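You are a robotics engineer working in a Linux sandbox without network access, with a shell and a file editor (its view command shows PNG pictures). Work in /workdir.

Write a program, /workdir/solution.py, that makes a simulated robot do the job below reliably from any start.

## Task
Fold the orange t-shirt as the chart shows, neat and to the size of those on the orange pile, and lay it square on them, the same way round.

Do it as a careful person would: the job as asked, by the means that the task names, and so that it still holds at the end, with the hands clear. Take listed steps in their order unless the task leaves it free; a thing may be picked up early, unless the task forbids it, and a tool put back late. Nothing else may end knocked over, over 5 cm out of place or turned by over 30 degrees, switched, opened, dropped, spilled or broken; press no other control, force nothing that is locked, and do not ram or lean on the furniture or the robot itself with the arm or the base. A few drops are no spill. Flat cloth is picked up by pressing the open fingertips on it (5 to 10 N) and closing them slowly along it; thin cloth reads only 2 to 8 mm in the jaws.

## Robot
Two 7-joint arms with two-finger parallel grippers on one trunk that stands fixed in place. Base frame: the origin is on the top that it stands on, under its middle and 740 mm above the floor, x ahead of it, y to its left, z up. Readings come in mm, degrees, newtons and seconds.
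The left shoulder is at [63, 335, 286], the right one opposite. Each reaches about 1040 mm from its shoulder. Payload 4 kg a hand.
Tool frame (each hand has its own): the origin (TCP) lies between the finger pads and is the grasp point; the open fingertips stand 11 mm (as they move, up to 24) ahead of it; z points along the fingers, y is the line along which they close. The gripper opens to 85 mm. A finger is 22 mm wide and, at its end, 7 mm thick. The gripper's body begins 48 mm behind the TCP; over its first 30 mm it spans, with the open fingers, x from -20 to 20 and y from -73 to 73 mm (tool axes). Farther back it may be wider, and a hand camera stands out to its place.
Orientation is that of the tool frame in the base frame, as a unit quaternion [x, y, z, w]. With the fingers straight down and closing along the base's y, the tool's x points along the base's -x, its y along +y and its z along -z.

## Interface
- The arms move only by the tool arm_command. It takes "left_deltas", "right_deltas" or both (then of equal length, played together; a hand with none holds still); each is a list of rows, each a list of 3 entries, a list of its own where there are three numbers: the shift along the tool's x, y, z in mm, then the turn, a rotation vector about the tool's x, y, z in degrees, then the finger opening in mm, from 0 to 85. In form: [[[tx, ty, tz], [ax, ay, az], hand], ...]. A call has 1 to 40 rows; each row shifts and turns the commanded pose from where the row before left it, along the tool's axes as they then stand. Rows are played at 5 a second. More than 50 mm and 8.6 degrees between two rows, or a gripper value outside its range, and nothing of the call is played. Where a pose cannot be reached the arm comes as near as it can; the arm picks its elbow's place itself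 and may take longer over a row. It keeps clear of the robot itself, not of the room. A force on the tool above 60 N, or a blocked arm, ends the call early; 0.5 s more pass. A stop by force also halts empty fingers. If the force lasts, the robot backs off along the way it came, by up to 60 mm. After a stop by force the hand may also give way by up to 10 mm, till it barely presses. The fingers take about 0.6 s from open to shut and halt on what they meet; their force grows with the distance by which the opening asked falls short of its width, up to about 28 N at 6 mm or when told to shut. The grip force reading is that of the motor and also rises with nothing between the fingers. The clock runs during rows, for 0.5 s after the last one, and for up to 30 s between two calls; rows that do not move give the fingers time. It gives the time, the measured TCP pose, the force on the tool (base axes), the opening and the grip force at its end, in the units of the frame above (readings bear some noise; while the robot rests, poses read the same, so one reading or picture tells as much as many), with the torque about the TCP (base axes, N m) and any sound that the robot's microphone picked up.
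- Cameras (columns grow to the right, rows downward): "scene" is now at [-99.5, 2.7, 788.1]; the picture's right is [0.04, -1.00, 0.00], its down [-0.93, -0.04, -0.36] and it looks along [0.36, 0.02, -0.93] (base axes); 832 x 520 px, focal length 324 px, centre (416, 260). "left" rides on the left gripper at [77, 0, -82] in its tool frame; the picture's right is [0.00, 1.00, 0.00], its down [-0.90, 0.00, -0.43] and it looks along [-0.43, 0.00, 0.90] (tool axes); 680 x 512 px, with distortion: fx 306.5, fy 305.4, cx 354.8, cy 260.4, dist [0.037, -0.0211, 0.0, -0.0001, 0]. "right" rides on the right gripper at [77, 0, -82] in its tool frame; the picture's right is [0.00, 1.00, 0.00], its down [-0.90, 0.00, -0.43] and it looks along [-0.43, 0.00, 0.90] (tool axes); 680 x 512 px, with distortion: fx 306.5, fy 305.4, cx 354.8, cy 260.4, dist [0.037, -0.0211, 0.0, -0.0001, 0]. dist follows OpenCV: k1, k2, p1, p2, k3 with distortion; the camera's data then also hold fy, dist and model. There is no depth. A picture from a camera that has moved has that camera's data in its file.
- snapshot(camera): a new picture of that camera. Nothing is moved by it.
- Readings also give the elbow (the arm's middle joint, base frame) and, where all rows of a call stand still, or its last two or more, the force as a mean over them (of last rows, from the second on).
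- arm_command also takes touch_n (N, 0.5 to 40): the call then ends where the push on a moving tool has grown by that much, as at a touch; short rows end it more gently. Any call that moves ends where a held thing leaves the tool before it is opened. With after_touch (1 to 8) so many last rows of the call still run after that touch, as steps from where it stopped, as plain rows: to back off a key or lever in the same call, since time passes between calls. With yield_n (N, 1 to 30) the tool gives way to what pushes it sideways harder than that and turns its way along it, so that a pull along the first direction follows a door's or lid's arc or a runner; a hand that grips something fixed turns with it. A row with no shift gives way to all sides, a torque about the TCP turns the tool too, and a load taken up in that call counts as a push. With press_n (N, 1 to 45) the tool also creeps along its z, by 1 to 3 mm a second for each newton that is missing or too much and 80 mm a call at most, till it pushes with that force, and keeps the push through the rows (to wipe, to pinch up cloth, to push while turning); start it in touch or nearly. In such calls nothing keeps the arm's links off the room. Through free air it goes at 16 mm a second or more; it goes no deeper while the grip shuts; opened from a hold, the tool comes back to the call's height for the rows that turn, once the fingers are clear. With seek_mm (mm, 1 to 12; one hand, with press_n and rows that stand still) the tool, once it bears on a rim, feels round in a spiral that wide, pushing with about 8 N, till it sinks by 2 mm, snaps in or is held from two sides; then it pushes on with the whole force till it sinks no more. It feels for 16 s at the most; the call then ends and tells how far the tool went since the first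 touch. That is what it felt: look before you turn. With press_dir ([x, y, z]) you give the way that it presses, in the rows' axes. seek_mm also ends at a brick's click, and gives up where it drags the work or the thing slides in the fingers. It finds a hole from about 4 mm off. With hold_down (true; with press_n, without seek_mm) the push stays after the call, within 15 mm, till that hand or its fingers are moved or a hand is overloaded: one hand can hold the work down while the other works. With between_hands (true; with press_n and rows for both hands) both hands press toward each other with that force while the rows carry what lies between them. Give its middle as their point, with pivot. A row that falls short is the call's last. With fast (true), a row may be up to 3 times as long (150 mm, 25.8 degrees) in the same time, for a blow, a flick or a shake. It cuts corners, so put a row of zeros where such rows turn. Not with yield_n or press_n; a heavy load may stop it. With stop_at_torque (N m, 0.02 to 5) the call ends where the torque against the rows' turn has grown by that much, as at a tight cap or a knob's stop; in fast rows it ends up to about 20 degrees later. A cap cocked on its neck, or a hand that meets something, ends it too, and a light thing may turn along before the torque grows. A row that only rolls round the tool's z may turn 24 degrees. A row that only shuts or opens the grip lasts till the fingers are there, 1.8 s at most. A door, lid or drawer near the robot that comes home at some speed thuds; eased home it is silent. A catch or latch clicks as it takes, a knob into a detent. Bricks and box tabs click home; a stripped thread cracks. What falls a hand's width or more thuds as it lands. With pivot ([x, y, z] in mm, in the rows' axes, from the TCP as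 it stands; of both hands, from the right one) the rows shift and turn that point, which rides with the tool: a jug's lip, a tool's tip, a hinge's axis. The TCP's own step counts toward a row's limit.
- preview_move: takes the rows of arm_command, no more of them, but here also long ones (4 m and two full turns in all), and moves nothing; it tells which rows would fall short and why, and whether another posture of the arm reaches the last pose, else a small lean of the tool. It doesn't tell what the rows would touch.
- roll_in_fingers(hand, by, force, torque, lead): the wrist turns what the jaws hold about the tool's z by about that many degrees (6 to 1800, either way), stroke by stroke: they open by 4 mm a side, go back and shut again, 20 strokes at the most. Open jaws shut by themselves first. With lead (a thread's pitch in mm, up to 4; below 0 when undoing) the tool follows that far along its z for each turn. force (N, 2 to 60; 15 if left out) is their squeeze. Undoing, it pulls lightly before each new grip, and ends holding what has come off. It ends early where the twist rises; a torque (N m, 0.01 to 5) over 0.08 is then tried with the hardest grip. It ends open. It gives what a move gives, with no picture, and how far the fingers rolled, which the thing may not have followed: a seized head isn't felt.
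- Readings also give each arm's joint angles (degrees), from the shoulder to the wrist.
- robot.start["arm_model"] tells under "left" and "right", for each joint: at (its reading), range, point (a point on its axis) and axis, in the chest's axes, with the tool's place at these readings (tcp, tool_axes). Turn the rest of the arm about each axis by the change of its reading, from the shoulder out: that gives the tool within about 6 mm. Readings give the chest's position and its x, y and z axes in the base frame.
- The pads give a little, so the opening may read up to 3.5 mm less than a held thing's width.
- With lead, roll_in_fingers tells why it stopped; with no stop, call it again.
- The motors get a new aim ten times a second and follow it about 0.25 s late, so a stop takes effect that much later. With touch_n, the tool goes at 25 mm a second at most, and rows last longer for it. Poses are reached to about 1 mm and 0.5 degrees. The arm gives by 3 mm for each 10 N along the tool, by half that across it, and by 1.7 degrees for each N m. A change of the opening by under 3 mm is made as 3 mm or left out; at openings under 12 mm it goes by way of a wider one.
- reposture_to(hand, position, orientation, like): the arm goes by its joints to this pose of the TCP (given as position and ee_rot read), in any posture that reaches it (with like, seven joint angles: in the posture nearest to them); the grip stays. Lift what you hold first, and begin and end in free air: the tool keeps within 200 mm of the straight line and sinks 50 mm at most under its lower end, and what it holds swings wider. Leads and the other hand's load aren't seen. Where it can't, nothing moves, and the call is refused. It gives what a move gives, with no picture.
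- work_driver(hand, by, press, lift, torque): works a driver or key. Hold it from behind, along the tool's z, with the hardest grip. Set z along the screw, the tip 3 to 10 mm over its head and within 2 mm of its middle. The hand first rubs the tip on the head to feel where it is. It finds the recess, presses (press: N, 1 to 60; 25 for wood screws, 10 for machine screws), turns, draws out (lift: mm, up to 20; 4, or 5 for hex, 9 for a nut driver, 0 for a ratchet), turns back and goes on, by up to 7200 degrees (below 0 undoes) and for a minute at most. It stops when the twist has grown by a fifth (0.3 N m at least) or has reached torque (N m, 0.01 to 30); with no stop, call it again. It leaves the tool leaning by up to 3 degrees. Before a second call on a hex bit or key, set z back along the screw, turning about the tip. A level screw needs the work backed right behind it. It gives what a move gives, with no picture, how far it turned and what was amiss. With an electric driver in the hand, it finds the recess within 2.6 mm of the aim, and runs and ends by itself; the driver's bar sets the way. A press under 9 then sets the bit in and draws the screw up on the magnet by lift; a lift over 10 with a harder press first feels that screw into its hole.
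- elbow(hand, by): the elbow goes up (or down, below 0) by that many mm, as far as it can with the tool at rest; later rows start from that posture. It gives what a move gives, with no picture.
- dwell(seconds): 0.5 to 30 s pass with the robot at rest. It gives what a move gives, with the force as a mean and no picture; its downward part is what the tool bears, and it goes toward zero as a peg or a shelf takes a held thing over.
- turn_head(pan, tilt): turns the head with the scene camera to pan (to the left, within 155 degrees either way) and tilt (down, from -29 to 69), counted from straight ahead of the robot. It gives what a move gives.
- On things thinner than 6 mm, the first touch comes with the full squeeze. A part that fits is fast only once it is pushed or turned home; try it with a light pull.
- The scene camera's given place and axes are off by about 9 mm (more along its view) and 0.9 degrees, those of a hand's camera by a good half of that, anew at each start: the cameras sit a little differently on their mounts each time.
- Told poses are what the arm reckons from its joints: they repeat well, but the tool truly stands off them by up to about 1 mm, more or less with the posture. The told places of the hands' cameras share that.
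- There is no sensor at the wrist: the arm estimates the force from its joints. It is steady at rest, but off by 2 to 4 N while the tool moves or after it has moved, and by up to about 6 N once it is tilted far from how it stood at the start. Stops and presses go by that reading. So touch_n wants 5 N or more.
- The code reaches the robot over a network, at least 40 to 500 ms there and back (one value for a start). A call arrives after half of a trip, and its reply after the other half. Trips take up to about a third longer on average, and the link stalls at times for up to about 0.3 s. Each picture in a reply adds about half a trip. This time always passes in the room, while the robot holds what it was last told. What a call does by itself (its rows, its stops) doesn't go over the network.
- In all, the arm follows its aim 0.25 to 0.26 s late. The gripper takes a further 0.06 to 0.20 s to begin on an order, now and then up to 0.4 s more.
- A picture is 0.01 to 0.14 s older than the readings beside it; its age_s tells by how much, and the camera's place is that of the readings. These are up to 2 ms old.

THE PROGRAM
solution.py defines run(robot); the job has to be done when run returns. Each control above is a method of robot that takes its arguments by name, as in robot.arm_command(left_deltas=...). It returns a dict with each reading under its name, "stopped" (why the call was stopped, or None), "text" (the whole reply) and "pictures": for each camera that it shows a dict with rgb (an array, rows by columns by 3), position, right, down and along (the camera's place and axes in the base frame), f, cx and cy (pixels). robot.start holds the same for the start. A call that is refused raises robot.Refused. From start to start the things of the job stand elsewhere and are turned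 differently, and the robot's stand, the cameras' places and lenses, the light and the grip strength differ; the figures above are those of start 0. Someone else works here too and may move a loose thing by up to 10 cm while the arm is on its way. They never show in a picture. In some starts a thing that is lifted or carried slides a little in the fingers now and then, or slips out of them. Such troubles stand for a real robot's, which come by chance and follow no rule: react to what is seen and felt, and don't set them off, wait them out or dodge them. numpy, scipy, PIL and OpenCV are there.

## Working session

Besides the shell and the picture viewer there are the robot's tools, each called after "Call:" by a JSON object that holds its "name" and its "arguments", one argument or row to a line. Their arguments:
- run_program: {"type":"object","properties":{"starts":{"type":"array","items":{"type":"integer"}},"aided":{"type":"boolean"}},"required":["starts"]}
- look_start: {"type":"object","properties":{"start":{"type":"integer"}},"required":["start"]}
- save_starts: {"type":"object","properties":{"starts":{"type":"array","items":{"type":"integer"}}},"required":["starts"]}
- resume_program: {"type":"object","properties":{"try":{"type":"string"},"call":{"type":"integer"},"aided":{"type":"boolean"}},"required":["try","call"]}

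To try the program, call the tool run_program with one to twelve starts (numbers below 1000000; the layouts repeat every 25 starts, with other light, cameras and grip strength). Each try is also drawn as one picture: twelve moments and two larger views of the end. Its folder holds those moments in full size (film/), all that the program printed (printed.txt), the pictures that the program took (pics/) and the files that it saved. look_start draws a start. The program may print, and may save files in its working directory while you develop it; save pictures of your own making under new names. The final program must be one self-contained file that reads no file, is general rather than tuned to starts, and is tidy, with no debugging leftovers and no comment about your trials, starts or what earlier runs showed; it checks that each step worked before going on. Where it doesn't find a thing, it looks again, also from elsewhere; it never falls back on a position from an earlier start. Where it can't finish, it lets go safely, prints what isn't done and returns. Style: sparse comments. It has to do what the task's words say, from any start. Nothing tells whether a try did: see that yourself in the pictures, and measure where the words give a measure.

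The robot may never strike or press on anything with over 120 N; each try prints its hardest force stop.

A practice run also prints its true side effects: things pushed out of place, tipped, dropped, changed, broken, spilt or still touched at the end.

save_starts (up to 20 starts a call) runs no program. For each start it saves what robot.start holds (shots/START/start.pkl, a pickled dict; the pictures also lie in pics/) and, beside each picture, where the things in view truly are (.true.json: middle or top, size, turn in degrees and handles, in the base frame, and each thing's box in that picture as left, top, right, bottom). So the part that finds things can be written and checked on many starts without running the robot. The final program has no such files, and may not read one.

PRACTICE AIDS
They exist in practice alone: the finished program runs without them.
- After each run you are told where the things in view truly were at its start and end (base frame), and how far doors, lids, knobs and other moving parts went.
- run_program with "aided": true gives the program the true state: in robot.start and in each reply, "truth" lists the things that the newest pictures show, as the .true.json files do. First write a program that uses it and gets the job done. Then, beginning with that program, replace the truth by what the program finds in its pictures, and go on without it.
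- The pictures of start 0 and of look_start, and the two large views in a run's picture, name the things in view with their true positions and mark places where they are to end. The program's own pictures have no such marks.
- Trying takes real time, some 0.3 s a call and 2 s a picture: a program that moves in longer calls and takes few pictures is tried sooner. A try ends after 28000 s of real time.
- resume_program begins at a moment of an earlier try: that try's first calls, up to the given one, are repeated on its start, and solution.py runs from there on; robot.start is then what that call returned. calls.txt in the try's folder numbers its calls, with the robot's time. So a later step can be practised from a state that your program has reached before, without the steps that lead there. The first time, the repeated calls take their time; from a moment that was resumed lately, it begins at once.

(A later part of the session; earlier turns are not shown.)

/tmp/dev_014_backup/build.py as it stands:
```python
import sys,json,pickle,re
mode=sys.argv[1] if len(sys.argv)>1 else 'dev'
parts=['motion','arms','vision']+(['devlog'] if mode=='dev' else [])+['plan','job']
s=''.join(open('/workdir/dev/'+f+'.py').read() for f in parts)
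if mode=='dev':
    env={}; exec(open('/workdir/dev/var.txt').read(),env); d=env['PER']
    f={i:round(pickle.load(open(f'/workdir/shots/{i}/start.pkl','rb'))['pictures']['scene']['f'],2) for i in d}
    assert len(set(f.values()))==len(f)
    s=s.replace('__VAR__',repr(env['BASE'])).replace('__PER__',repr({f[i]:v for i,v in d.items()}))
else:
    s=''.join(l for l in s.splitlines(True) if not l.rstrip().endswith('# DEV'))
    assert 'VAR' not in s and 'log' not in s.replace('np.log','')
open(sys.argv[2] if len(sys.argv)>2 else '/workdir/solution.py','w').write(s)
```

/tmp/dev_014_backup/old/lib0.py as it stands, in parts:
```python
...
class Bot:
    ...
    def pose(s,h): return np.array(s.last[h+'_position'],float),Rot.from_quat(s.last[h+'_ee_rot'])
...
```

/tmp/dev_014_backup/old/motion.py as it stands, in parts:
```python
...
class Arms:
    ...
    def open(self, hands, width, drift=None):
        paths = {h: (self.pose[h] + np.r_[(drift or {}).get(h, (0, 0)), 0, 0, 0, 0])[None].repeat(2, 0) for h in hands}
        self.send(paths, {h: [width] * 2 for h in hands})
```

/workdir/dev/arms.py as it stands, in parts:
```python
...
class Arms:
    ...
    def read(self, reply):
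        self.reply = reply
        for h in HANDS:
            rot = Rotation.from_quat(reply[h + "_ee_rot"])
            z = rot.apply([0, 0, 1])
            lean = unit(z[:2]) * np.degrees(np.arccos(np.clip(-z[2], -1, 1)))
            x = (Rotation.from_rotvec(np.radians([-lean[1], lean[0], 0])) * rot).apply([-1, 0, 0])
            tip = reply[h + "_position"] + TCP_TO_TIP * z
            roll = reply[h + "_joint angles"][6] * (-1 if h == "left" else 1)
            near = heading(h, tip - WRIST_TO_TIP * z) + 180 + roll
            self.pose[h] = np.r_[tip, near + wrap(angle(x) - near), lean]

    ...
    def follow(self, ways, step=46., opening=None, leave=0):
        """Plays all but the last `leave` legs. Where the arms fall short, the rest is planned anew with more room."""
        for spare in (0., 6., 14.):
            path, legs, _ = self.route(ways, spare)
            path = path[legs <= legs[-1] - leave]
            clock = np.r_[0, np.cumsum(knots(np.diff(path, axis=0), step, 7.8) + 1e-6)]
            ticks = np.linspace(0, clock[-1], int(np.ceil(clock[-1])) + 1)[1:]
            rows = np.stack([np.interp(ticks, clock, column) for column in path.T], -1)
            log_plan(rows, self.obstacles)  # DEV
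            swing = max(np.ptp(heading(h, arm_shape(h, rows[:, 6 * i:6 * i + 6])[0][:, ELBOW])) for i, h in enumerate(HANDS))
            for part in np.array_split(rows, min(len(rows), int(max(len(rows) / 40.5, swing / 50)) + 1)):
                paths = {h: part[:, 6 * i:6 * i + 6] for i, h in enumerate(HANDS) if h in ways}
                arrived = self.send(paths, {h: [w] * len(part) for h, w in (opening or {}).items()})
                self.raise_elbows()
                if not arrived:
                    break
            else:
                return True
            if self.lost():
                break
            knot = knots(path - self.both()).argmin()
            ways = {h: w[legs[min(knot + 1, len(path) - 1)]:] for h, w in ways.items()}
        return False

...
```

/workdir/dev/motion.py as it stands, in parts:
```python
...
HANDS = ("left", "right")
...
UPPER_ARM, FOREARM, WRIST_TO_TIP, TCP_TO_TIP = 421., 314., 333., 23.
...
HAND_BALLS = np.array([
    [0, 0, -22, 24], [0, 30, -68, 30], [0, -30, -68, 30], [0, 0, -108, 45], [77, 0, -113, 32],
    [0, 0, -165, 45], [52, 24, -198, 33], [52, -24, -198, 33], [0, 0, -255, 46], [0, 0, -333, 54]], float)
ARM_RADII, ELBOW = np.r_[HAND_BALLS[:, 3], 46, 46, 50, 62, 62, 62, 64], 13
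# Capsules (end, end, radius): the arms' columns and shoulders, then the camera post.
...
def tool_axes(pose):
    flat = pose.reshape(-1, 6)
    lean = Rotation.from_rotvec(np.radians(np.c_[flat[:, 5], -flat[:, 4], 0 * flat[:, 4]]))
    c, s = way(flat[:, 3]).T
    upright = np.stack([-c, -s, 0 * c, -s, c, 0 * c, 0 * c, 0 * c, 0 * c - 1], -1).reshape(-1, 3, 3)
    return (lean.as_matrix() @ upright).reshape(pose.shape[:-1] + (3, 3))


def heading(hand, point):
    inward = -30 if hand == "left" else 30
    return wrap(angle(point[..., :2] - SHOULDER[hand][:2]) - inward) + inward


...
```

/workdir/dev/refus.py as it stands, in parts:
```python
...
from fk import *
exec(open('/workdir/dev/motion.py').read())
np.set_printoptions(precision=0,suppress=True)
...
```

```bash
cd /workdir && cat dev/plan.py && cat dev/job.py
```

```text
# ---------------------------------------------------------------- the moves

POSTS, POST_RADII = vec((60, 330), (60, -330), (0, 0)), vec(52, 52, 44)
# The fingers' opening at an edge, and how far inside that edge the cloth is then held.
BITE, GATHER = 36., 25.


def edge_grips(frame, points, inward, z):
    """One finger comes down beyond the cloth's edge and one on it."""
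    closing = frame.degrees + inward
    return [Grip(raised(p + (GATHER - BITE / 2) * way(closing), z), closing, 10.) for p in frame.world(points)]


def spots(grips):
    return np.array([grip.point[:2] for grip in grips])


def swing(start, goal, v, z):
    """Keys that take cloth, hanging from the points v of a frame, round the trunk to another frame."""
    turn, keys = wrap(goal.degrees - start.degrees), []
    for share in np.linspace(0, 1, 5):
        x, y = start.origin + share * (goal.origin - start.origin)
        room = (abs(v).max() + 145) ** 2 - (y - POSTS[:, 1]) ** 2
        if share < 1:
            x = max([x, *(POSTS[room > 0, 0] + np.sqrt(room[room > 0]))])
        keys.append(Key(raised(Frame((x, y), start.degrees + share * turn).at(0., v), z), share * turn))
    return keys


def spreading(hem, place):
    """Lifts the shirt by its hem till it hangs free, and lays it down from the collar on."""
    start = Frame(hem.corners.mean(0), angle(hem.corners[1] - hem.corners[0]) - 90)
    grips = [Grip(raised(p, 4.), start.degrees + 90, 12.) for p in hem.corners + 24 * hem.inward]
    v = vec(-168, 168)
    track = [Key(raised(spots(grips), 200.), 0.), *swing(start, Frame(place.at(465), place.degrees), v, 490.)]
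    track += [Key(raised(place.at(u, v), z), track[-1].turn) for u, z in ((440, 430), (345, 325), (175, 160), (17, 14))]
    return Move(grips, 40., track)


def side_fold(frame, points, side, crease):
    """Takes a point of the side near the hem and one of the sleeve over a crease that far from the middle."""
    grips = edge_grips(frame, points, -90 * side, 4.)
    across = frame.at(points[:, 0], side * (2 * crease + vec(*VAR['k'])) - points[:, 1]) - spots(grips)
    arc = ((.125, .275, 0), (.5, .425, 0), (.85, .25, 13), (1, 0, 20))
    track = [Key(raised(spots(grips) + k * across, rise * norm(across) + z), 0.) for k, rise, z in arc]
    return Move(grips, BITE, track, -side * frame.v)


def dragging(frame, points, side, goal):
    """Draws the half folded shirt to another place by two points of its crease."""
    grips = edge_grips(frame, points, -90 * side, 7.)
    ends = goal.world(points - vec(0, side * GATHER))
    track = [Key(raised(spots(grips), 14.), 0.), Key(raised(ends, 14.), wrap(goal.degrees - frame.degrees))]
    return Move(grips, BITE, track, side * goal.v)


def hem_fold(frame, points, pull, shoulders):
    """Raises the hem so high that the shirt slides back by pull, and lays it on the shoulders."""
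    v, top = points[:, 1], 195 + 1.05 * (pull - 75)
    track = [Key(raised(frame.at(u, v), z), 0.) for u, z in ((5, 30), (0, top / 2), (20, top))]
    track += [Key(raised(shoulders.at(u, v - v.mean()), z), wrap(shoulders.degrees - frame.degrees))
              for u, z in ((-213, 200), (-120, 158), (-53, 80), (VAR['hem'], 33))]
    return Move(edge_grips(frame, points, 0, 7.), BITE, track, shoulders.u)


def transfer(frame, points, pile, top):
    """Lifts the folded shirt by two points of its collar end and lays it on the pile with the other face up."""
    u, v = (points - vec(VAR['gather'], 0)).T
    grips = [Grip(raised(p, 8.), frame.degrees + 180, 10.) for p in frame.at(u, v)]
    track = [Key(raised(frame.at(u - back, v), z), 0.) for back, z in ((30, 90), (105, 190))]
    track += swing(Frame(frame.at(u.mean() - 150), frame.degrees),
                   Frame(pile.at(u.mean() - VAR['lay'][0][0] - 5), pile.degrees + 180), v, top + 245)
    track += [Key(raised(pile.at(u - back, -v), top + z), track[-1].turn) for back, z in VAR['lay']]
    return Move(grips, VAR['gather'] + 8., track, pile.u, True)


# ---------------------------------------------------------------- where to fold

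# The side that is folded first, the shirt's frames for that fold and for the rest, and the hem's pull.
Plan = namedtuple("Plan", "side first second pull")


class Table:
    """Maps of the distance from the front edge, the trunk, what the trunk hides, and all that is taken."""
    STEP, REACH = 5., 1300.

    def __init__(self, edge, on_table, pile, clutter, eye):
        self.grid = lattice(*[np.arange(-self.REACH, self.REACH + 1, self.STEP)] * 2)
        local, known = edge.local(self.grid), edge.local(on_table)
        self.inside = local[..., 0]
        self.trunk = (norm(self.grid[..., None, :] - POSTS) - POST_RADII).min(-1)
        shadows = []
        for post in POSTS[:2]:
            u, v = np.moveaxis(Frame(post, angle(post - eye[:2])).local(self.grid), -1, 0)
            shadows.append(np.hypot(u.clip(None, 0), v) - (52 + .23 * u).clip(52, 110))
        self.seen = np.min([*shadows, np.hypot((self.grid[..., 0] - 70).clip(0), self.grid[..., 1]) - 38], axis=0)
        self.free = np.min([
            self.trunk, *shadows, known[:, 0].max() + 90 - local[..., 0],
            known[:, 1].max() + 55 - local[..., 1], local[..., 1] - known[:, 1].min() + 55,
            (abs(pile.frame.local(self.grid)) - vec(pile.length, pile.width) / 2).max(-1) - 24,
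            *(norm(self.grid - point) - 130 for point in clutter)], axis=0)

    def read(self, field, points):
        i = np.rint((points + self.REACH) / self.STEP).astype(int).clip(0, len(field) - 1)
        return field[i[..., 0], i[..., 1]]

    def plans(self, crease):
        """Promising plans with their costs, best first."""
        centres = self.grid[::2, ::2][((self.free > 85) & (self.inside > 90) & (self.trunk < 450))[::2, ::2]]
        frames = [Frame(-LENGTH / 2 * way(degrees), degrees) for degrees in np.arange(0, 360, 4)]

        def lack(field, wanted, points):
            return np.array([((wanted - self.read(field, centres[:, None] + f.world(points))).clip(0) ** 2).sum(-1)
                             for f in frames])

        def cramped(points):
            hidden = lack(self.seen, 15, np.r_[points, vec((LENGTH, 55), (LENGTH - 15, 0), (LENGTH, -55))])
            return .3 * lack(self.trunk, 65, points) + .003 * lack(self.trunk, 170, points) + .3 * hidden

        def overlap(outline):
            depth = depth_in(outline, lattice(*[np.arange(-400, 601, 10)] * 2))
            posts = np.array([f.local(POSTS - centres[:, None]) for f in frames])
            depth = ndimage.map_coordinates(depth, np.moveaxis(posts / 10 + 40, -1, 0), order=1, cval=-99)
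            return 3 * ((POST_RADII + depth).clip(0) ** 2).sum(-1) + .5 * lack(self.free, 2, along(outline, 55.))

        flat, found = overlap(OUTLINE), []
        for side in (1, -1):
            near, far = (vec((20, HALF_WIDTH), SLEEVE) * vec(1, s) for s in (side, -side))
            fold = vec((50, crease), (385, crease), (0, 80)) * vec(1, side)
            first = flat + lack(self.inside, 20, near) + lack(self.inside, 110, vec((0, 0), (LENGTH, 0)))
            first += .02 * lack(self.inside, HALF_WIDTH, vec((0, 0), (LENGTH, 0))) + cramped(near)
            second = overlap(np.c_[OUTLINE[:, 0], side * np.minimum(side * OUTLINE[:, 1], crease)])
            second += lack(self.inside, 12, np.r_[fold, far + vec((-10, 0), (-15, 37 * side))])
            second += .1 * lack(self.inside, 14, far) + cramped(np.r_[far, fold])
            held = np.array([centres[:, None] + f.world(fold[:2]) for f in frames])
            for i in np.argsort(second.min(1))[:50]:
                j = (second[i] + .2 * first[i].clip(0, 500)).argmin()
                far = (norm(held - held[i, j]) ** 2).sum(-1)
                total = first + .003 * far + 80 * (far > 0) + .03 * norm(np.diff(held - held[i, j], axis=-2))[..., 0] ** 2
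                k, m = np.unravel_index(total.argmin(), total.shape)
                pair = [Frame(frames[a].origin + centres[b], frames[a].degrees) for a, b in ((k, m), (i, j))]
                found.append((second[i, j] + total[k, m], side, *pair))
        return sorted(found, key=lambda plan: plan[0])


def rehearsal(plan, hem, pile, top):
    """All the moves of a plan as they are expected, the hardest first."""
    side, first, second, pull = plan
    crease, shoulders = pile.width / 2, Frame(second.at(SHOULDER_LINE - pull), second.degrees)
    points, v = vec((20, HALF_WIDTH), SLEEVE), vec(-1, 1) * (crease - 20)
    yield transfer(Frame(shoulders.at(-107), shoulders.degrees), np.c_[[107, 107], v], pile.frame, top)
    yield hem_fold(second, np.c_[0 * v, v], pull, shoulders)
    yield spreading(hem, first)
    yield side_fold(first, points * vec(1, side), side, crease)
    yield side_fold(second, points * vec(1, -side), -side, crease)
    if norm(first.at(0) - second.at(0)) > 1:
        yield dragging(first, vec((50, side * crease), (385, side * crease)), side, second)


def best_plan(table, arms, hem, pile, top):
    def effort(move):
        return .3 * arms.holds(move._replace(track=move.track[::-2]), 1)[0][0]

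    best, tried = (np.inf, None), []
    for cost, side, first, second in table.plans(pile.width / 2 + 3):
        if cost > best[0] or len(tried) == 12:
            break
        if any(side == s and abs(wrap(second.degrees - degrees)) < 7 for s, degrees in tried):
            continue
        tried.append((side, second.degrees))
        plans = [Plan(side, first, second, pull) for pull in (75., 120., 165.)]
        plan = min(plans, key=lambda p: effort(next(rehearsal(p, hem, pile, top))) + .3 * p.pull)
        parts = [cost]  # DEV
        for move in rehearsal(plan, hem, pile, top):
            cost += effort(move)
            parts.append(cost)  # DEV
            if cost > best[0]:
                break
        else:
            best = (cost, plan)
        log('plan', side, I(first.at(240)), I(first.degrees), I(second.at(240)), I(second.degrees), plan.pull, I(parts[0]), I(np.diff(parts)), 'BEST' if best[1] is plan else '')  # DEV
    if best[1] is None:
        raise Failed("there is no room to fold the shirt")
    return best[1]


# ---------------------------------------------------------------- the job

def placed(views, error, z):
    """Where the pixels that go with each view lie on the level z, given the camera's error."""
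    return np.array([View(view.picture, error).ground(pixels, z) for view, pixels in views])


class Job:
    def __init__(self, robot):
        self.robot, self.arms = robot, Arms(robot)
        self.errors = {camera: np.zeros(6) for camera in ("scene", *HANDS)}

    def look(self, camera):
        reply = self.robot.snapshot(camera=camera)
        self.last = reply  # DEV
        return View(reply["pictures"][camera], self.errors[camera])

    @staticmethod
    def parked():
        places = {h: vec(380, 1.45 * SHOULDER[h][1], 330) for h in HANDS}
        return {h: np.r_[p, heading(h, p) + 180, 0, 0] for h, p in places.items()}

    def park(self):
        if not self.arms.travel(self.parked(), hold=PARKED):
            raise Failed("the arms could not get out of the way")
        self.arms.unwind()

    def overhead(self, hand, point, turn):
        """A picture by that hand, turned that far from its easiest pose."""
        yaw = heading(hand, point) + 180 + turn
        self.arms.travel({**self.parked(), hand: np.r_[point - 45 * way(yaw), 320, yaw, 0, 0]}, {hand: 85.}, ROUGHLY)
        return self.look(hand)

    def find_shirt(self):
        for pan in (0, -35, 35):
            self.robot.turn_head(pan=pan, tilt=69)
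            view = self.look("scene")
            hem = find_hem(view)
            edge = hem and front_edge(view, np.r_[POSTS, hull(hem.outline)])
            if edge:
                return view, hem, edge
        raise Failed("the loose shirt's hem and the table's edge were not found")

    def view_pile(self, guess):
        """Two opposite views of the pile, each with the pixel of its print; None where there is no pile."""
        self.hand, views = min(HANDS, key=lambda h: norm(guess - SHOULDER[h][:2])), []
        for turn in (-90, 90, -60, 120):
            view = self.overhead(self.hand, guess, turn)
            pile = find_pile(view, 35., guess)
            if pile:
                views.append((view, view.pixels(raised(pile.mark, 35.))))
                guess = pile.frame.origin
            if len(views) == 2:
                return views
            if not views and turn > 0:
                return None

    def search_pile(self, scene, hem, edge):
        """Tries the other orange patches, of which the trunk may hide much."""
        patches = [p for p in scene.outlines(30., 1200.) if depth_in(hem.outline, p.mean(0)) < -20]
        patches.sort(key=lambda p: -area(p) / max(edge.local(p.mean(0))[0], 200))
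        while patches:
            near = [norm(p.mean(0) - patches[0].mean(0)) < 230 for p in patches]
            guess = cv2.minEnclosingCircle(np.vstack([p for p, k in zip(patches, near) if k]).astype(np.float32))[0]
            patches = [p for p, k in zip(patches, near) if not k]
            views = self.view_pile(vec(*guess))
            if views:
                return views
        raise Failed("the pile was not found")

    def measure_pile(self, views):
        error = self.errors[self.hand]
        mark = placed(views, error, self.top).mean(0)
        a, b = (find_pile(View(view.picture, error), self.top - 8, mark) for view, _ in views)
        frame = Frame((a.frame.origin + b.frame.origin) / 2, angle(a.frame.u + b.frame.u))
        self.pile = Folded(frame, (a.length + b.length) / 2, (a.width + b.width) / 2, mark)

    def view_hem(self, hand, hem):
        """Views by that hand from different sides, each with the pixels of the hem's corners."""
        middle, line = hem.corners.mean(0), hem.corners[1] - hem.corners[0]
        square, views = np.clip((angle(line) - 90 - heading(hand, middle)) % 180, 45, 135), []
        for turn, shift in ((square, 80), (square, -80), (square - 180, -80), (-100, 0), (100, 0)):
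            view = self.overhead(hand, middle + shift * unit(line), turn)
            seen = find_hem(view)
            if seen and norm(seen.corners - hem.corners).max() < 70:
                views.append((view, view.pixels(raised(seen.corners, 3.))))
            if len(views) == 3:
                break
        log('   hem views', hand, len(views))  # DEV
        if not views:
            raise Failed("the hem's corners were not seen from above")
        return views

    def survey(self):
        """Finds the things and corrects the cameras: all their views have to agree with each other."""
        self.park()
        scene, hem, edge = self.find_shirt()
        piles = self.search_pile(scene, hem, edge)
        hems = {h: self.view_hem(h, hem) for h in sorted(HANDS, key=lambda h: h != self.hand)}
        hems["scene"] = [(scene, scene.pixels(raised(hem.corners, 3.)))]
        doubt = np.r_[np.outer((.6, .6, 1), (7, 7, 12, .7, .7, .7)).ravel(), 20]

        def split(x):
            return dict(zip(hems, x[:18].reshape(3, 6))), 40 + x[18]

        def misfit(x):
            errors, top = split(x)
            groups = np.vstack([placed(hems[c], errors[c], 3.) for c in hems]), placed(piles, errors[self.hand], top)
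            return np.concatenate([*((group - group.mean(0)).ravel() for group in groups), x / doubt])

        fit = least_squares(misfit, np.zeros(19))
        self.errors, self.top = split(fit.x)
        log('   misfit', np.round(np.sqrt((fit.fun[:-19] ** 2).mean()), 2))  # DEV
        self.measure_pile(piles)
        scene = View(scene.picture, self.errors["scene"])
        self.hem = find_hem(scene)
        on_table = np.r_[POSTS, hull(self.hem.outline), self.pile_corners(0.)[:, :2]]
        self.edge = front_edge(scene, on_table) or edge
        clutter = self.clutter(scene)
        table = Table(self.edge, on_table, self.pile, clutter, scene.place)
        log_survey(self, scene, piles, hems, self.hem.corners, clutter)  # DEV
        self.plan = best_plan(table, self.arms, self.hem, self.pile, self.top)

    def pile_corners(self, z, margin=0.):
        half = vec(self.pile.length, self.pile.width) / 2 + margin
        return raised(self.pile.frame.world(half * vec((1, 1), (1, -1), (-1, -1), (-1, 1))), z)

    def clutter(self, scene):
        """Other coloured things, the chart's drawings among them, may stand anywhere along their rays."""
        points = []
        for patch in scene.outlines(150., 150., View.coloured):
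            pixel = scene.pixels(raised(patch.mean(0), 150.))
            foot, head = (raised(scene.ground(pixel, z), z) for z in (0., 280.))
            known = depth_in(self.hem.outline, foot[:2]) > -40 or norm(foot[:2] - self.pile.frame.origin) < 230
            if area(patch) < 8000 and not known and self.edge.local(foot)[0] > 0 and norm(patch.mean(0)) < 800:
                points.append(patch.mean(0))
                if capsule_gap(head[None], np.zeros(1), self.arms.obstacles + TRUNK).min() > 10:
                    self.arms.obstacles.append((foot, head, 60))
        return points

    def outline(self, near, tag):
        """The shirt's outline, bridged where the camera post hides it."""
        view = self.look("scene")
        log_truth(tag, self.last)  # DEV
        log_view(tag, view)  # DEV
        view.blank(np.r_[self.pile_corners(0., 14.), self.pile_corners(self.top, 14.)])
        loops = view.outlines(4., 12000.)
        if not loops:
            raise Failed("the shirt is not to be seen")
        loop = min(loops, key=lambda o: norm(o.mean(0) - near))
        return along(loop[(abs(loop[:, 1]) > 42) | (loop[:, 0] > 112)], 2.)

    def play(self, move, step):
        self.arms.take(move)
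        self.arms.carry(move, step)
        self.arms.let_go(move.onward)
        self.park()

    def spread(self):
        self.play(spreading(self.hem, self.plan.first), 36.)
        self.frame = self.plan.first

    def fold_side(self, side, tag):
        loop = self.outline(self.frame.at(240), tag)
        found = find_spread(loop, self.frame, side)
        self.frame = frame = found or self.frame
        points = frame.local(loop)
        sleeve = points[(abs(points[:, 0] - 365) < 22) & (self.edge.local(loop)[:, 0] > 14)]
        points = vec((20, border(points, 1, side, 20, 120)(20)), sleeve[(side * sleeve[:, 1]).argmax()])
        log('side', side, found is not None, I(frame.origin), I(frame.degrees), I(points))  # DEV
        self.play(side_fold(frame, points, side, self.pile.width / 2), 25.)

    def drag(self, side):
        loop = self.outline(self.frame.at(240), 'drag')
        points = self.frame.local(loop)
        points = vec(*[(u, border(points, 1, side, u - 30, u + 30)(u)) for u in (50, 385)])
        log('drag', I(points))  # DEV
        self.play(dragging(self.frame, points, side, self.plan.second), 22.)
        self.frame = self.plan.second

    def fold_hem(self):
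        loop = self.outline(self.frame.at(240), 'strip')
        frame = centre_line(loop, self.frame, 20, 430)
        frame = Frame(frame.at(border(frame.local(loop), 0, -1, -70, 70)(0)), frame.degrees)
        points = frame.local(loop)
        log('strip', [I(border(points, 1, s, u - 30, u + 30)(u)) for s in (-1, 1) for u in (40, 160, 280, 410)])  # DEV
        v = vec(*[border(points, 1, side, 10, 90)(20) - 22 * side for side in (-1, 1)])
        points = np.c_[[border(points, 0, -1, at - 20, at + 20)(at) for at in v], v]
        expected = Frame(frame.at(SHOULDER_LINE - self.plan.pull), frame.degrees)
        move = hem_fold(frame, points, self.plan.pull, expected)
        self.arms.take(move)
        self.arms.carry(move, 24., leave=2)
        shoulders = find_shoulders([self.look(h) for h in HANDS], expected, vec(-82, 82))
        log_truth('lift', self.last)  # DEV
        log('shoulders', self.plan.pull, I(expected.local(shoulders.origin)), I(shoulders.degrees - frame.degrees))  # DEV
        move = hem_fold(frame, points, self.plan.pull, shoulders)
        self.arms.carry(move._replace(track=move.track[-2:]), 22.)
        self.arms.let_go(move.onward)
        self.park()
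        self.frame = Frame(shoulders.at(-107), shoulders.degrees)

    def stack(self):
        views = self.view_pile(self.pile.frame.origin)
        if not views:
            raise Failed("the pile is gone")
        self.measure_pile(views)
        log('pile', I(self.pile.frame.origin), round(self.pile.frame.degrees, 1), I([self.pile.length, self.pile.width]))  # DEV
        view = self.overhead(self.hand, self.frame.origin, 0.)
        log_truth('pack', self.last)  # DEV
        view.blank(np.r_[self.pile_corners(0., 14.), self.pile_corners(self.top, 14.)])
        loop = min(view.outlines(12., 25000.), key=lambda o: norm(o.mean(0) - self.frame.origin))
        box = fit_box(loop, self.frame.degrees)
        points = box.frame.local(loop)
        v = vec(*[border(points, 1, side, 20, 90)(85) - 22 * side for side in (-1, 1)])
        points = np.c_[[border(points, 0, 1, at - 12, at + 12)(at) for at in v], v]
        log('pack', I(box.frame.origin), I(box.frame.degrees), I([box.length, box.width]), I(points))  # DEV
        log_view('pack', view, box.frame, 12., box.frame.world(points))  # DEV
        self.park()
        self.play(transfer(box.frame, points, self.pile.frame, self.top), 26.)

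    def inspect(self):
        view = self.overhead(self.hand, self.pile.frame.origin, 0.)
        log_truth('end', self.last)  # DEV
        log_view('end', view, self.pile.frame, self.top + 18, self.pile_corners(0.))  # DEV
        top = find_pile(view, self.top + 18, self.pile.frame.origin)
        log('end', top and (I(self.pile.frame.local(top.frame.origin)), I([top.length, top.width]), I(self.pile.frame.local(top.mark) - self.pile.frame.local(self.pile.mark))))  # DEV
        log_side(self)  # DEV
        self.park()

    def work(self):
        self.survey()
        side, first, second, _ = self.plan
        self.spread()
        self.fold_side(side, 'flat')
        if norm(first.origin - second.origin) > 1:
            self.drag(side)
        self.fold_side(-side, 'half')
        self.fold_hem()
        self.stack()
        self.inspect()


def run(robot):
    VAR.update(PER.get(round(robot.start['pictures']['scene']['f'], 2), {})); log('VAR', VAR)  # DEV
    job = Job(robot)
    try:
        job.work()
    except (Failed, robot.Refused) as trouble:
        print("Not done:", trouble)
        log('FAILED', trouble)  # DEV
        job.arms.let_go()
        with suppress(Failed, robot.Refused):
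            job.park()
```

```bash
cd /workdir && cat dev/dry.py dev/dry2.sh dev/mock.py dev/tplan.py dev/grid.py dev/loc.py dev/crease.py dev/layouts.json | cut -c1-600
```

```text
import sys,os,time,json,traceback
sys.path.insert(0,'/workdir/dev'); from mock import Mock
os.makedirs('/tmp/dry',exist_ok=True); os.chdir('/tmp/dry')
exec(open('/workdir/solution.py').read())
LAY=json.load(open('/workdir/dev/layouts.json'))
class Sim(Mock):
    def __init__(s,i):
        Mock.__init__(s,i); s.l=LAY[str(i%25)]; s.pile=Frame(s.l['pile'],s.l['pyaw']+90)
        hem=find_hem(View(s.start['pictures']['scene'])); c=np.array(s.l['hem'])
        s.shirt=Frame(c.mean(0),angle(c[1]-c[0])).world(Frame(hem.corners.mean(0),angle(hem.corners[1]-hem.corners[0])).local(hem.outline))
        sc=View(s.start['pictures']['scene']); s.icons=[o for o in sc.outlines(150.,150.) if area(o)<4000 and norm(sc.ground(sc.pixels(raised(o.mean(0),150.)),30.)-s.pile.origin)>220]
    def snapshot(s,camera):
        p=dict(s.start['pictures'][camera])
        if camera=='scene':
            t=np.radians(69); p.update(position=[-100,0,788],right=[0,-1,0],down=[-np.sin(t),0,-np.cos(t)],along=[np.cos(t),0,-np.sin(t)])
        else:
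            r=Rotation.from_quat(s.s[camera+'_ee_rot']); p.update(position=s.s[camera+'_position']+r.apply([77,0,-82]),right=r.apply([0,1,0]),down=r.apply(unit([-.9,0,-.43])),along=r.apply(unit([-.43,0,.9])))
        v=View(p); H,W=v.rgb.shape[:2]; g=v.ground(lattice(np.arange(W),np.arange(H)).transpose(1,0,2),0.)
        im=np.where((g@way(s.l['a'])<s.l['edge'])[...,None],200,110).astype(np.uint8).repeat(3,-1)
        def draw(o,z,c):
            q=v.pixels(raised(along(o,4.),z)); q=q[q[:,0]>-999]
            if len(q)>2: cv2.fillPoly(im,[np.int32(q*16)],c,cv2.LINE_AA,4)
        O=(200,80,35); draw(s.shirt,3,O); draw(s.pile.world([(115,103),(115,-103),(-115,-103),(-115,103)]),33,O); draw(s.pile.at(-43)+50*way(np.arange(0,360,10)),41,(230,230,230))
        for o in s.icons: draw(o,150,O)
        p['rgb']=im; return dict(s.s,pictures={camera:p})
Arms.drift=lambda s,h:0
FLAT=np.r_[OUTLINE[:6],[(464,0)],OUTLINE[6:]]
def hook(name,after):
    f=getattr(Job,name)
    def g(self,*a,**k): r=f(self,*a,**k); after(self,self.robot,*a); return r
    setattr(Job,name,g)
def put(s,frame,loc): s.loc=along(loc,4.); s.fr=frame; s.shirt=frame.world(s.loc)
hook('spread',lambda j,s,*a:put(s,j.plan.first,FLAT))
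hook('fold_side',lambda j,s,side,*a:put(s,s.fr,np.c_[s.loc[:,0],side*np.minimum(side*s.loc[:,1],104)]))
hook('drag',lambda j,s,*a:put(s,j.plan.second,s.loc))
hook('fold_hem',lambda j,s,*a:put(s,s.fr,np.c_[np.maximum(s.loc[:,0],240)-j.plan.pull,s.loc[:,1]]))
_fs=find_shoulders
def find_shoulders(views,expected,v):
    try: _fs(views,expected,v)
    except Failed: pass
    return expected
for i in sys.argv[1:]:
    open('log.txt','w').close(); t=time.time(); m=Sim(int(i))
    try: run(m)
    except Exception: traceback.print_exc()
    print('=====',i,'%.1f s'%(time.time()-t),'sim %.0f'%m.s['time'])
    L=open('log.txt').read().split('\n')
    print('\n'.join(l[:200] for l in L if len(sys.argv)==2 or 'strain' in l or 'FAIL' in l)+('' if len(sys.argv)==2 else '\n'+[l for l in L if 'BEST' in l][-1]))
#!/bin/bash
cd /workdir; A=(); B=(); k=0; for s in "$@"; do if ((k++%2)); then B+=($s); else A+=($s); fi; done
sed 's#/tmp/dry#/tmp/dry2#g' dev/dry.py > /tmp/dry2.py
OMP_NUM_THREADS=1 OPENBLAS_NUM_THREADS=1 python3 dev/dry.py "${A[@]}" > /tmp/a.txt 2>&1 &
OMP_NUM_THREADS=1 OPENBLAS_NUM_THREADS=1 python3 /tmp/dry2.py "${B[@]}" > /tmp/b.txt 2>&1; wait; cat /tmp/a.txt /tmp/b.txt | grep -v -E 'strain ([7-9]|1[01]) ' | cut -c1-150
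import numpy as np, pickle, copy
from scipy.spatial.transform import Rotation as R
class Mock:
    class Refused(Exception): pass
    def __init__(s,i):
        import json
        s.start=pickle.load(open(f'/workdir/shots/{i}/start.pkl','rb')); s.start['truth']=json.load(open(f'/workdir/shots/{i}/pics/000_scene.true.json'))['things']
        s.s=dict(s.start); s.s['text']=''; s.hd={}
    def arm_command(s,left_deltas=None,right_deltas=None,**k):
        s.s=dict(s.s); n=0
        if left_deltas and right_deltas: assert len(left_deltas)==len(right_deltas)
        for h,rows in (('left',left_deltas),('right',right_deltas)):
            if not rows: continue
            n=len(rows); assert 1<=n<=40
            p=np.array(s.s[h+'_position']); r=R.from_quat(s.s[h+'_ee_rot'])
            for t,a,w in rows:
                assert np.linalg.norm(t)<=50 and np.linalg.norm(a)<=8.6 and 0<=w<=85
                p=p+r.apply(t); r=r*R.from_rotvec(a,degrees=True)
            s.s[h+'_position']=p.tolist(); s.s[h+'_ee_rot']=r.as_quat().tolist(); s.s[h+'_gripper_width']=max(w,3)
            sg=1 if h=='right' else -1; sh=np.array([60,-330*sg]); z=r.apply([0,0,1]); wr=(p-310*z)[:2]-sh; hd=np.degrees(np.arctan2(wr[1],wr[0]))
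            old=s.hd.get(h); s.hd[h]=hd; q=list(s.s[h+'_joint angles'])
            if old is None: o=np.array(s.start[h+'_position'])[:2]-sh; old=np.degrees(np.arctan2(o[1],o[0]))
            x=r.apply([-1,0,0]); l=np.cross([0,0,-1],z); n_=np.linalg.norm(l)
            if n_>1e-6: x=R.from_rotvec(-l/n_*np.arccos(-z[2])).apply(x)
            guess=sg*q[6]-sum(a[2] for t,a,w in rows)-((hd-old+180)%360-180); roll=np.degrees(np.arctan2(x[1],x[0]))-hd-180
            q[6]=sg*(guess+(roll-guess+180)%360-180); s.s[h+'_joint angles']=q
        s.s['time']+=n*.2+.6
        return s.s
    def snapshot(s,camera): return s.s
    def turn_head(s,**k): return s.s
    def reposture_to(s,**k): return s.s
    def dwell(s,**k): return s.s
    def elbow(s,**k): return s.s
import sys,json,time,pickle,os; sys.path.insert(0,'/workdir/dev')
from util import load
from mock import Mock
exec(open('/tmp/dev.py').read())
L=json.load(open('/workdir/dev/layouts.json'))
if len(sys.argv)<4: log=print
else: log=lambda *a:None
ims=[]
for i in map(int,sys.argv[1:]):
    l=L[str(i)]; view=View(load(f'/workdir/shots/{i}/pics/000_scene.png')); hem=find_hem(view)
    hem=hem._replace(corners=np.array(l['hem']))
    pile=Folded(Frame(l['pile'],l['pyaw']+90),232,210,None); edge=Frame(l['edge']*way(l['a']),l['a']+180)
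    known=np.r_[POSTS,hem.outline,pile.frame.world([(115,105),(115,-105),(-115,105),(-115,-105)])]
    small=[o.mean(0) for o in view.outlines(150.,250.) if area(o)<4000 and norm(view.ground(view.pixels(raised(o.mean(0),150.)),30.)-pile.frame.origin)>200]
    t=time.time(); table=Table(edge,known,pile,small,view.place); arms=Arms(Mock(i))
    arms.obstacles=[(np.r_[view.ground(view.pixels(raised(p,150.)),0.),0],np.r_[view.ground(view.pixels(raised(p,150.)),280.),280],60) for p in small]
    plan=best_plan(table,arms,hem,pile,41.)
    print(i,'%.1fs'%(time.time()-t),plan.side,I(plan.first.at(240)),I(plan.first.degrees),I(plan.second.at(240)),I(plan.second.degrees),plan.pull,[int(arms.holds(m.grips,m.track,1)[0][0]) for m in rehearsal(plan,hem,pile,41.)])
    g=lattice(np.arange(800,-300,-4.),np.arange(700,-800,-4.)); im=np.zeros(g.shape[:2]+(3,),np.uint8)
    im[table.read(table.inside,g)>0]=200; im[table.read(table.free,g)<0]//=2
    px=lambda p:np.int32(np.c_[(700-p[:,1])/4,(800-p[:,0])/4])
    full=OUTLINE
    cv2.polylines(im,[px(plan.first.world(full))],True,(255,0,0))
    f2=full.copy(); f2[:,1]=(f2[:,1]*plan.side).clip(None,105)*plan.side; cv2.polylines(im,[px(plan.second.world(f2))],True,(0,0,255))
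    cv2.polylines(im,[px(pile.frame.world([(115,0),(115,105),(-115,105),(-115,-105),(115,-105),(115,0),(0,0)]))],False,(0,255,0))
    cv2.putText(im,str(i),(3,14),0,.5,(0,255,255)); ims.append(im)
while len(ims)%4: ims.append(ims[0]*0)
cv2.imwrite('/workdir/pics/t.png',np.vstack([np.hstack(ims[i:i+4]) for i in range(0,len(ims),4)]))
import sys,cv2,numpy as np,os
# grid.py run starts(comma) tags(comma) scale [rows per start group]
run=sys.argv[1]; starts=sys.argv[2].split(','); tags=sys.argv[3].split(','); sc=float(sys.argv[4]); per=int(sys.argv[5]) if len(sys.argv)>5 else 1
crop=eval(sys.argv[6]) if len(sys.argv)>6 else (60,400,100,500)
H,W=crop[1]-crop[0],crop[3]-crop[2]; ims=[]
for s in starts:
    for t in tags:
        f=f'/workdir/runs/{run}_start{s}/o_{t}.png'; a=np.zeros((H,W,3),np.uint8)
        if os.path.exists(f):
            b=cv2.imread(f)
            if b.shape[:2]==(480,560): a=b[crop[0]:crop[1],crop[2]:crop[3]]
            else: k=min(H/b.shape[0],W/b.shape[1]); b=cv2.resize(b,None,fx=k,fy=k,interpolation=cv2.INTER_AREA)[:H,:W]; a[:b.shape[0],:b.shape[1]]=b
            m=a[...,2].astype(int)-a[...,1]>30
            if m.sum()>500: a=np.clip(a*(185/np.percentile(a[...,2][m],70)),0,255).astype(np.uint8)
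        a=cv2.resize(a,None,fx=sc,fy=sc,interpolation=cv2.INTER_AREA if sc<1 else cv2.INTER_CUBIC); cv2.putText(a,f'{s}:{t}',(3,14),0,.5,(0,255,255),1); ims.append(a)
n=len(tags)*per
while len(ims)%n: ims.append(ims[0]*0)
cv2.imwrite('/workdir/pics/t.png',np.vstack([np.hstack(ims[i:i+n]) for i in range(0,len(ims),n)]))
import sys,re,numpy as np,json
L=json.load(open('/workdir/dev/layouts.json'))
for s in sys.argv[2].split(','):
    print('==',s)
    for l in open(f'/workdir/runs/{sys.argv[1]}_start{s}/log.txt'):
        m=re.match(r'## (\w+) t=\S+ (\[\[.*?\]\]) (\[.*?\]) top (\S+) c (.*)',l)
        if not m or m[1] not in sys.argv[3].split(','): continue
        own,neck,top,c=np.array(eval(m[2])),np.array(eval(m[3])),m[4],np.array(eval(m[5]))
        mid=c.mean(0)[:2]; e=[c[1]-c[0]+c[2]-c[3],c[3]-c[0]+c[2]-c[1]]; e=[x[:2]/np.linalg.norm(x[:2]) for x in e]
        d=neck[:2]-mid; u=max(e+[-x for x in e],key=lambda x:x@d)
        if m[1][0]>='6':
            l=L[str(int(s)%25)]; mid=np.array(l['pile']); a=np.radians(l['pyaw']+90); u=np.array([np.cos(a),np.sin(a)])
        v=np.array([-u[1],u[0]]); f=lambda P:' '.join('(%d,%d,%d)'%((p[:2]-mid)@u,(p[:2]-mid)@v,p[2]) for p in P)
        print(m[1],'top',top,'hem',f(own[:2]),'cuff',f(own[2:]),'neck',f([neck]),'box',f(c))
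import sys,re,glob,json,os
exec(open('/tmp/dev.py').read())
def pic(f):
    p=json.load(open(f[:-4]+'.json')); p['rgb']=cv2.imread(f)[...,::-1]; return p
run_=sys.argv[1]
for s in sys.argv[2].split(','):
    d=f'/workdir/runs/{run_}_start{s}'; t=open(d+'/log.txt').read()
    err=np.array(eval(re.search(r'scene (\[.*?\])',t)[1])); w=eval(re.search(r'pile \S+ \S+ (\S+)',t)[1])[1]
    fs=sorted(glob.glob(d+'/pics/*_scene.png'))[2:]
    sides=re.findall(r'side (-?1) \w+ (\S+) (\S+)',t); side=int(sides[0][0])
    if len(sides)<2: continue
    F=Frame(eval(sides[1][1]),float(sides[1][2])); o=f'{s:>3} w{w}'
    for name,f in (('half',fs[2]),('strip',fs[3])):
        v=View(pic(f),err); loop=min(v.outlines(4.,12000.),key=lambda o:norm(o.mean(0)-F.at(240))); loop=along(loop[(abs(loop[:,1])>42)|(loop[:,0]>112)],2.)
        P=F.local(loop); n=find_neck(loop,Frame(F.at(480),F.degrees))
        o+=f' | {name} 1st '+I([side*border(P,1,side,u-25,u+25)(u) for u in (35,160,280,410)])
        o+=' 2nd '+I([-side*border(P,1,-side,u-25,u+25)(u) for u in ((35,160,280,410) if name=='strip' else (35,160))])+' neck '+(I(F.local(n.origin)*vec(1,side)) if n else '-')
    print(o)
{"0": {"a": 0, "edge": 364.0, "pile": [114.0, -535.0], "pyaw": 108.0, "hem": [[191.0, 34.0], [239.0, -290.0]]}, "1": {"a": 45, "edge": 362.0, "pile": [573.0, -408.0], "pyaw": 156.0, "hem": [[253.0, 26.0], [509.0, -178.0]]}, "2": {"a": 0, "edge": 436.0, "pile": [225.0, -543.0], "pyaw": 103.0, "hem": [[353.0, -46.0], [296.0, -369.0]]}, "3": {"a": 45, "edge": 320.0, "pile": [473.0, -360.0], "pyaw": 125.0, "hem": [[156.0, 58.0], [407.0, -152.0]]}, "4": {"a": 0, "edge": 434.0, "pile": [148.0, -612.0], "pyaw": 115.0, "hem": [[317.0, -39.0], [286.0, -365.0]]}, "5": {"a": 180, "edge": 86.0, "pile": [1
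```

View /workdir/start0/pics/000_scene.png

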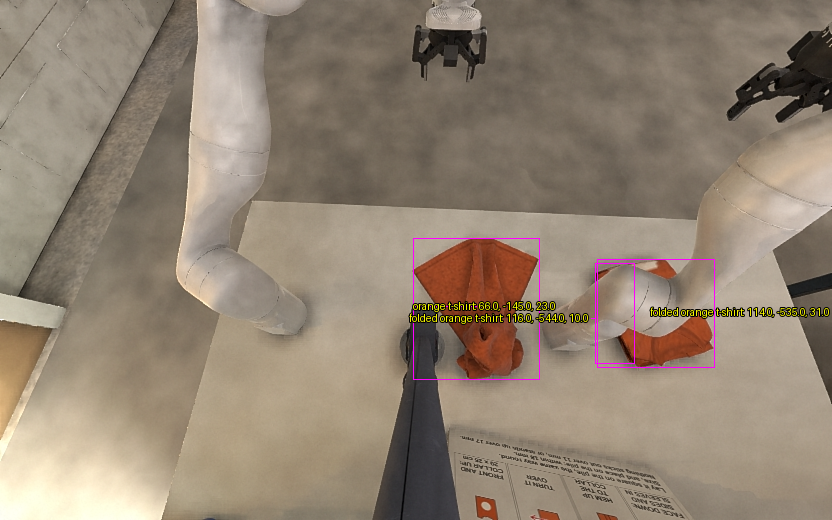

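```bash
cd /workdir && python3 - <<'E'
import re
s=open('dev/arms.py').read()
old=s[s.index("            swing = max(np.ptp(heading"):s.index("                paths = {h: part")]
new='''            swing = max(np.ptp(heading(h, wrist_of(rows[:, 6 * i:6 * i + 6]))) for i, h in enumerate(HANDS))
            for part in np.array_split(rows, int(max(len(rows) / 40.5, min(swing / 60, len(rows) / 6))) + 1):
'''
s=s.replace(old,new)
s=s.replace("near = heading(h, tip - WRIST_TO_TIP * z) + 180 + roll","near = heading(h, tip - WRIST_TO_TIP * z) + 180 + roll")
open('dev/arms.py','w').write(s)
m=open('dev/motion.py').read()
m=m.replace('''def heading(hand, point):''','''def wrist_of(pose):
    return pose[..., :3] - WRIST_TO_TIP * tool_axes(pose)[..., 2]


def heading(hand, point):''')
m=m.replace("ARM_RADII, ELBOW = np.r_[HAND_BALLS[:, 3], 46, 46, 50, 62, 62, 62, 64], 13","ARM_RADII, ELBOW = np.r_[HAND_BALLS[:, 3], 46, 46, 50, 62, 62, 62, 64], 13")
open('dev/motion.py','w').write(m)
E
python3 dev/build.py && nproc && time bash dev/dry2.sh $(seq 0 24) | tail -150
```

```text
2
===== 0 10.6 s sim 201
   plan strain 21 row 36/51 R axis at [289,-531,287,101,-17,-51,235,-398,287,109,16,0]
plan 1 [210,70] 100 [140,50] 100 120.0 421 [47,8,51,12,2,15] BEST
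===== 2 22.5 s sim 194
   plan strain 13 row 3/56 R ball/cap (0, 5) at [230,-11,77,187,-28,10,71,-29,77,197,-25,20]
plan -1 [230,-30] 276 [160,-20] 276 165.0 196 [154,12,7,21,2,14] BEST
===== 4 21.1 s sim 197
   plan strain 13 row 2/2 L near at [79,88,13,172,-22,-9,239,92,13,182,-24,-13]
plan 1 [220,60] 92 [170,40] 92 165.0 163 [149,6,76,16,1,16] BEST
===== 6 14.5 s sim 202
   plan strain 67 row 9/16 pair (4, 4) at [334,-93,218,35,-13,-6,269,-135,230,198,16,6]
   plan strain 94 row 32/51 pair (9, 9) at [503,-286,286,114,23,-18,438,-138,286,304,12,10]
plan -1 [240,50] 308 [180,-10] 304 75.0 892 [18,29,9,20,11,8] BEST
===== 8 21.8 s sim 182
plan -1 [340,-190] 316 [300,-230] 316 120.0 140 [30,7,18,5,1,1] BEST
===== 10 30.5 s sim 195
   plan strain 14 row 3/60 R ball/cap (0, 5) at [230,-11,77,187,-28,9,71,-29,77,197,-25,19]
plan -1 [230,-30] 276 [160,-20] 276 165.0 199 [75,13,10,21,2,14] BEST
===== 12 23.6 s sim 197
   plan strain 14 row 3/60 R ball/cap (0, 5) at [230,-10,78,187,-27,9,71,-29,78,197,-25,19]
plan -1 [230,-30] 276 [160,-20] 276 165.0 185 [80,13,16,21,2,14] BEST
===== 14 20.6 s sim 198
   plan strain 19 row 2/2 R near at [222,-72,13,182,-24,11,62,-79,12,192,-18,8]
   plan strain 17 row 3/57 R ball/cap (0, 5) at [221,-25,77,183,-28,12,61,-32,77,193,-25,19]
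plan -1 [220,-40] 272 [150,-30] 272 165.0 398 [211,20,11,16,2,14] BEST
===== 16 9.1 s sim 185
   plan strain 13 row 14/16 pair (4, 3) at [136,-38,122,229,12,-9,234,-9,119,214,-5,-15]
plan 1 [290,-30] 136 [240,-90] 136 120.0 1536 [14,3,4,1,1,7] BEST
===== 18 22.7 s sim 201
   plan strain 13 row 3/61 R ball/cap (0, 5) at [230,-10,77,187,-28,9,71,-29,77,197,-25,19]
plan -1 [230,-30] 276 [160,-20] 276 165.0 190 [74,13,15,21,2,14] BEST
===== 20 16.9 s sim 199
   plan strain 20 row 2/2 L near at [56,71,13,176,-21,-11,215,86,13,186,-23,-14]
   plan strain 23 row 3/48 L ball/cap (0, 5) at [61,25,79,177,-24,-20,220,39,79,185,-30,-15]
plan 1 [220,60] 92 [150,30] 96 165.0 399 [334,32,82,15,1,17] BEST
===== 22 22.1 s sim 200
   plan strain 12 row 19/55 R bend at [379,34,490,151,6,-5,208,-254,490,151,6,4]
   plan strain 12 row 16/16 L near at [73,75,62,180,-20,-12,231,101,62,190,-22,-16]
   plan strain 23 row 2/2 L near at [73,75,13,180,-20,-12,231,101,13,190,-22,-16]
plan 1 [210,70] 100 [170,40] 100 165.0 158 [273,11,47,12,2,16] BEST
===== 24 21.1 s sim 185
plan -1 [370,-200] 312 [350,-220] 312 165.0 138 [43,2,19,1,1,1] BEST
===== 1 15.9 s sim 172
   plan strain 15 row 8/15 pair (4, 4) at [414,-125,206,47,-3,-5,299,-184,245,196,21,12]
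plan -1 [260,-170] 332 [260,-170] 332 75.0 67 [11,88,18,1,2] BEST
===== 3 13.7 s sim 196
   plan strain 55 row 9/16 pair (7, 7) at [315,-99,219,30,-1,-10,246,-158,233,219,3,5]
   plan strain 18 row 4/8 pair (9, 15) at [160,-140,99,196,-9,8,289,-63,99,210,-17,4]
plan -1 [240,40] 308 [180,-30] 300 75.0 2071 [24,5,7,24,7,6] BEST
===== 5 32.8 s sim 211
   plan strain 28 row 25/25 R ball/cap (4, 0) at [170,-12,54,24,0,0,63,244,58,216,16,12]
   plan strain 28 row 2/2 R ball/cap (4, 0) at [170,-12,5,24,0,0,63,244,9,216,16,12]
   plan strain 99 row 13/73 pair (9, 9) at [285,-31,373,24,30,-21,164,259,373,216,4,29]
   plan strain 18 row 6/22 pair (9, 6) at [353,-8,151,141,28,22,150,-247,170,272,5,-8]
   plan strain 18 row 23/23 R ball/cap (5, 8) at [403,267,54,108,0,0,428,-78,58,98,-3,24]
   plan strain 14 row 1/2 L ball/cap (8, 8) at [377,-115,33,20,4,1,210,-145,33,370,0,0]
   plan strain 12 row 14/22 L ball/cap (0, 8) at [371,-81,262,20,23,3,204,-111,262,369,23,-9]
   plan strain 166 row 20/80 L roll at [342,17,222,196,43,-44,200,-8,222,189,32,11]
plan -1 [200,70] 108 [250,100] 100 165.0 538 [1308,40,356,14,12,10] BEST
===== 7 22.4 s sim 201
   plan strain 14 row 3/59 R ball/cap (0, 5) at [230,-10,77,187,-28,9,71,-29,77,197,-25,19]
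plan -1 [230,-30] 276 [160,-20] 276 165.0 242 [70,12,10,20,2,14] BEST
===== 9 18.9 s sim 195
   plan strain 15 row 2/2 L near at [59,78,13,172,-22,-9,219,82,13,182,-24,-13]
   plan strain 18 row 3/51 L ball/cap (0, 5) at [61,31,79,171,-25,-19,221,35,79,181,-28,-14]
plan 1 [220,60] 92 [150,30] 92 165.0 424 [227,25,79,15,1,17] BEST
===== 11 16.5 s sim 201
   plan strain 22 row 33/50 R axis at [313,-465,286,119,-12,-39,220,-350,286,121,11,4]
plan 1 [210,70] 100 [150,50] 104 120.0 224 [48,10,49,12,1,15] BEST
===== 13 24.8 s sim 199
plan 1 [210,70] 100 [170,40] 100 75.0 157 [110,9,46,12,1,15] BEST
===== 15 22.6 s sim 203

plan 1 [210,70] 100 [170,40] 100 75.0 159 [118,9,49,12,2,16] BEST
===== 17 17.0 s sim 191
   plan strain 31 row 7/14 pair (4, 4) at [418,-152,228,61,-7,-2,308,-247,261,204,9,5]
plan -1 [310,-170] 320 [250,-230] 320 75.0 175 [25,13,17,2,1,1] BEST
===== 19 20.3 s sim 193
   plan strain 21 row 3/58 R ball/cap (0, 5) at [221,-30,78,179,-31,13,61,-26,79,189,-25,20]
plan -1 [220,-60] 268 [150,-30] 268 165.0 228 [247,30,22,15,2,17] BEST
===== 21 21.7 s sim 191
   plan strain 12 row 2/2 R near at [336,-43,5,175,0,0,315,-331,6,343,4,-1]
plan 1 [220,60] 92 [180,40] 92 165.0 152 [96,6,75,16,1,16] BEST
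===== 23 14.1 s sim 195
   plan strain 25 row 10/16 pair (4, 4) at [324,-92,175,27,-16,-4,240,-97,220,185,26,11]
   plan strain 110 row 32/51 pair (9, 9) at [535,-220,286,119,26,-9,458,-83,286,299,13,16]
plan -1 [240,50] 308 [180,0] 304 75.0 465 [13,47,9,20,13,8] BEST
real	4m17.872s
user	7m48.341s
sys	0m9.983s
```

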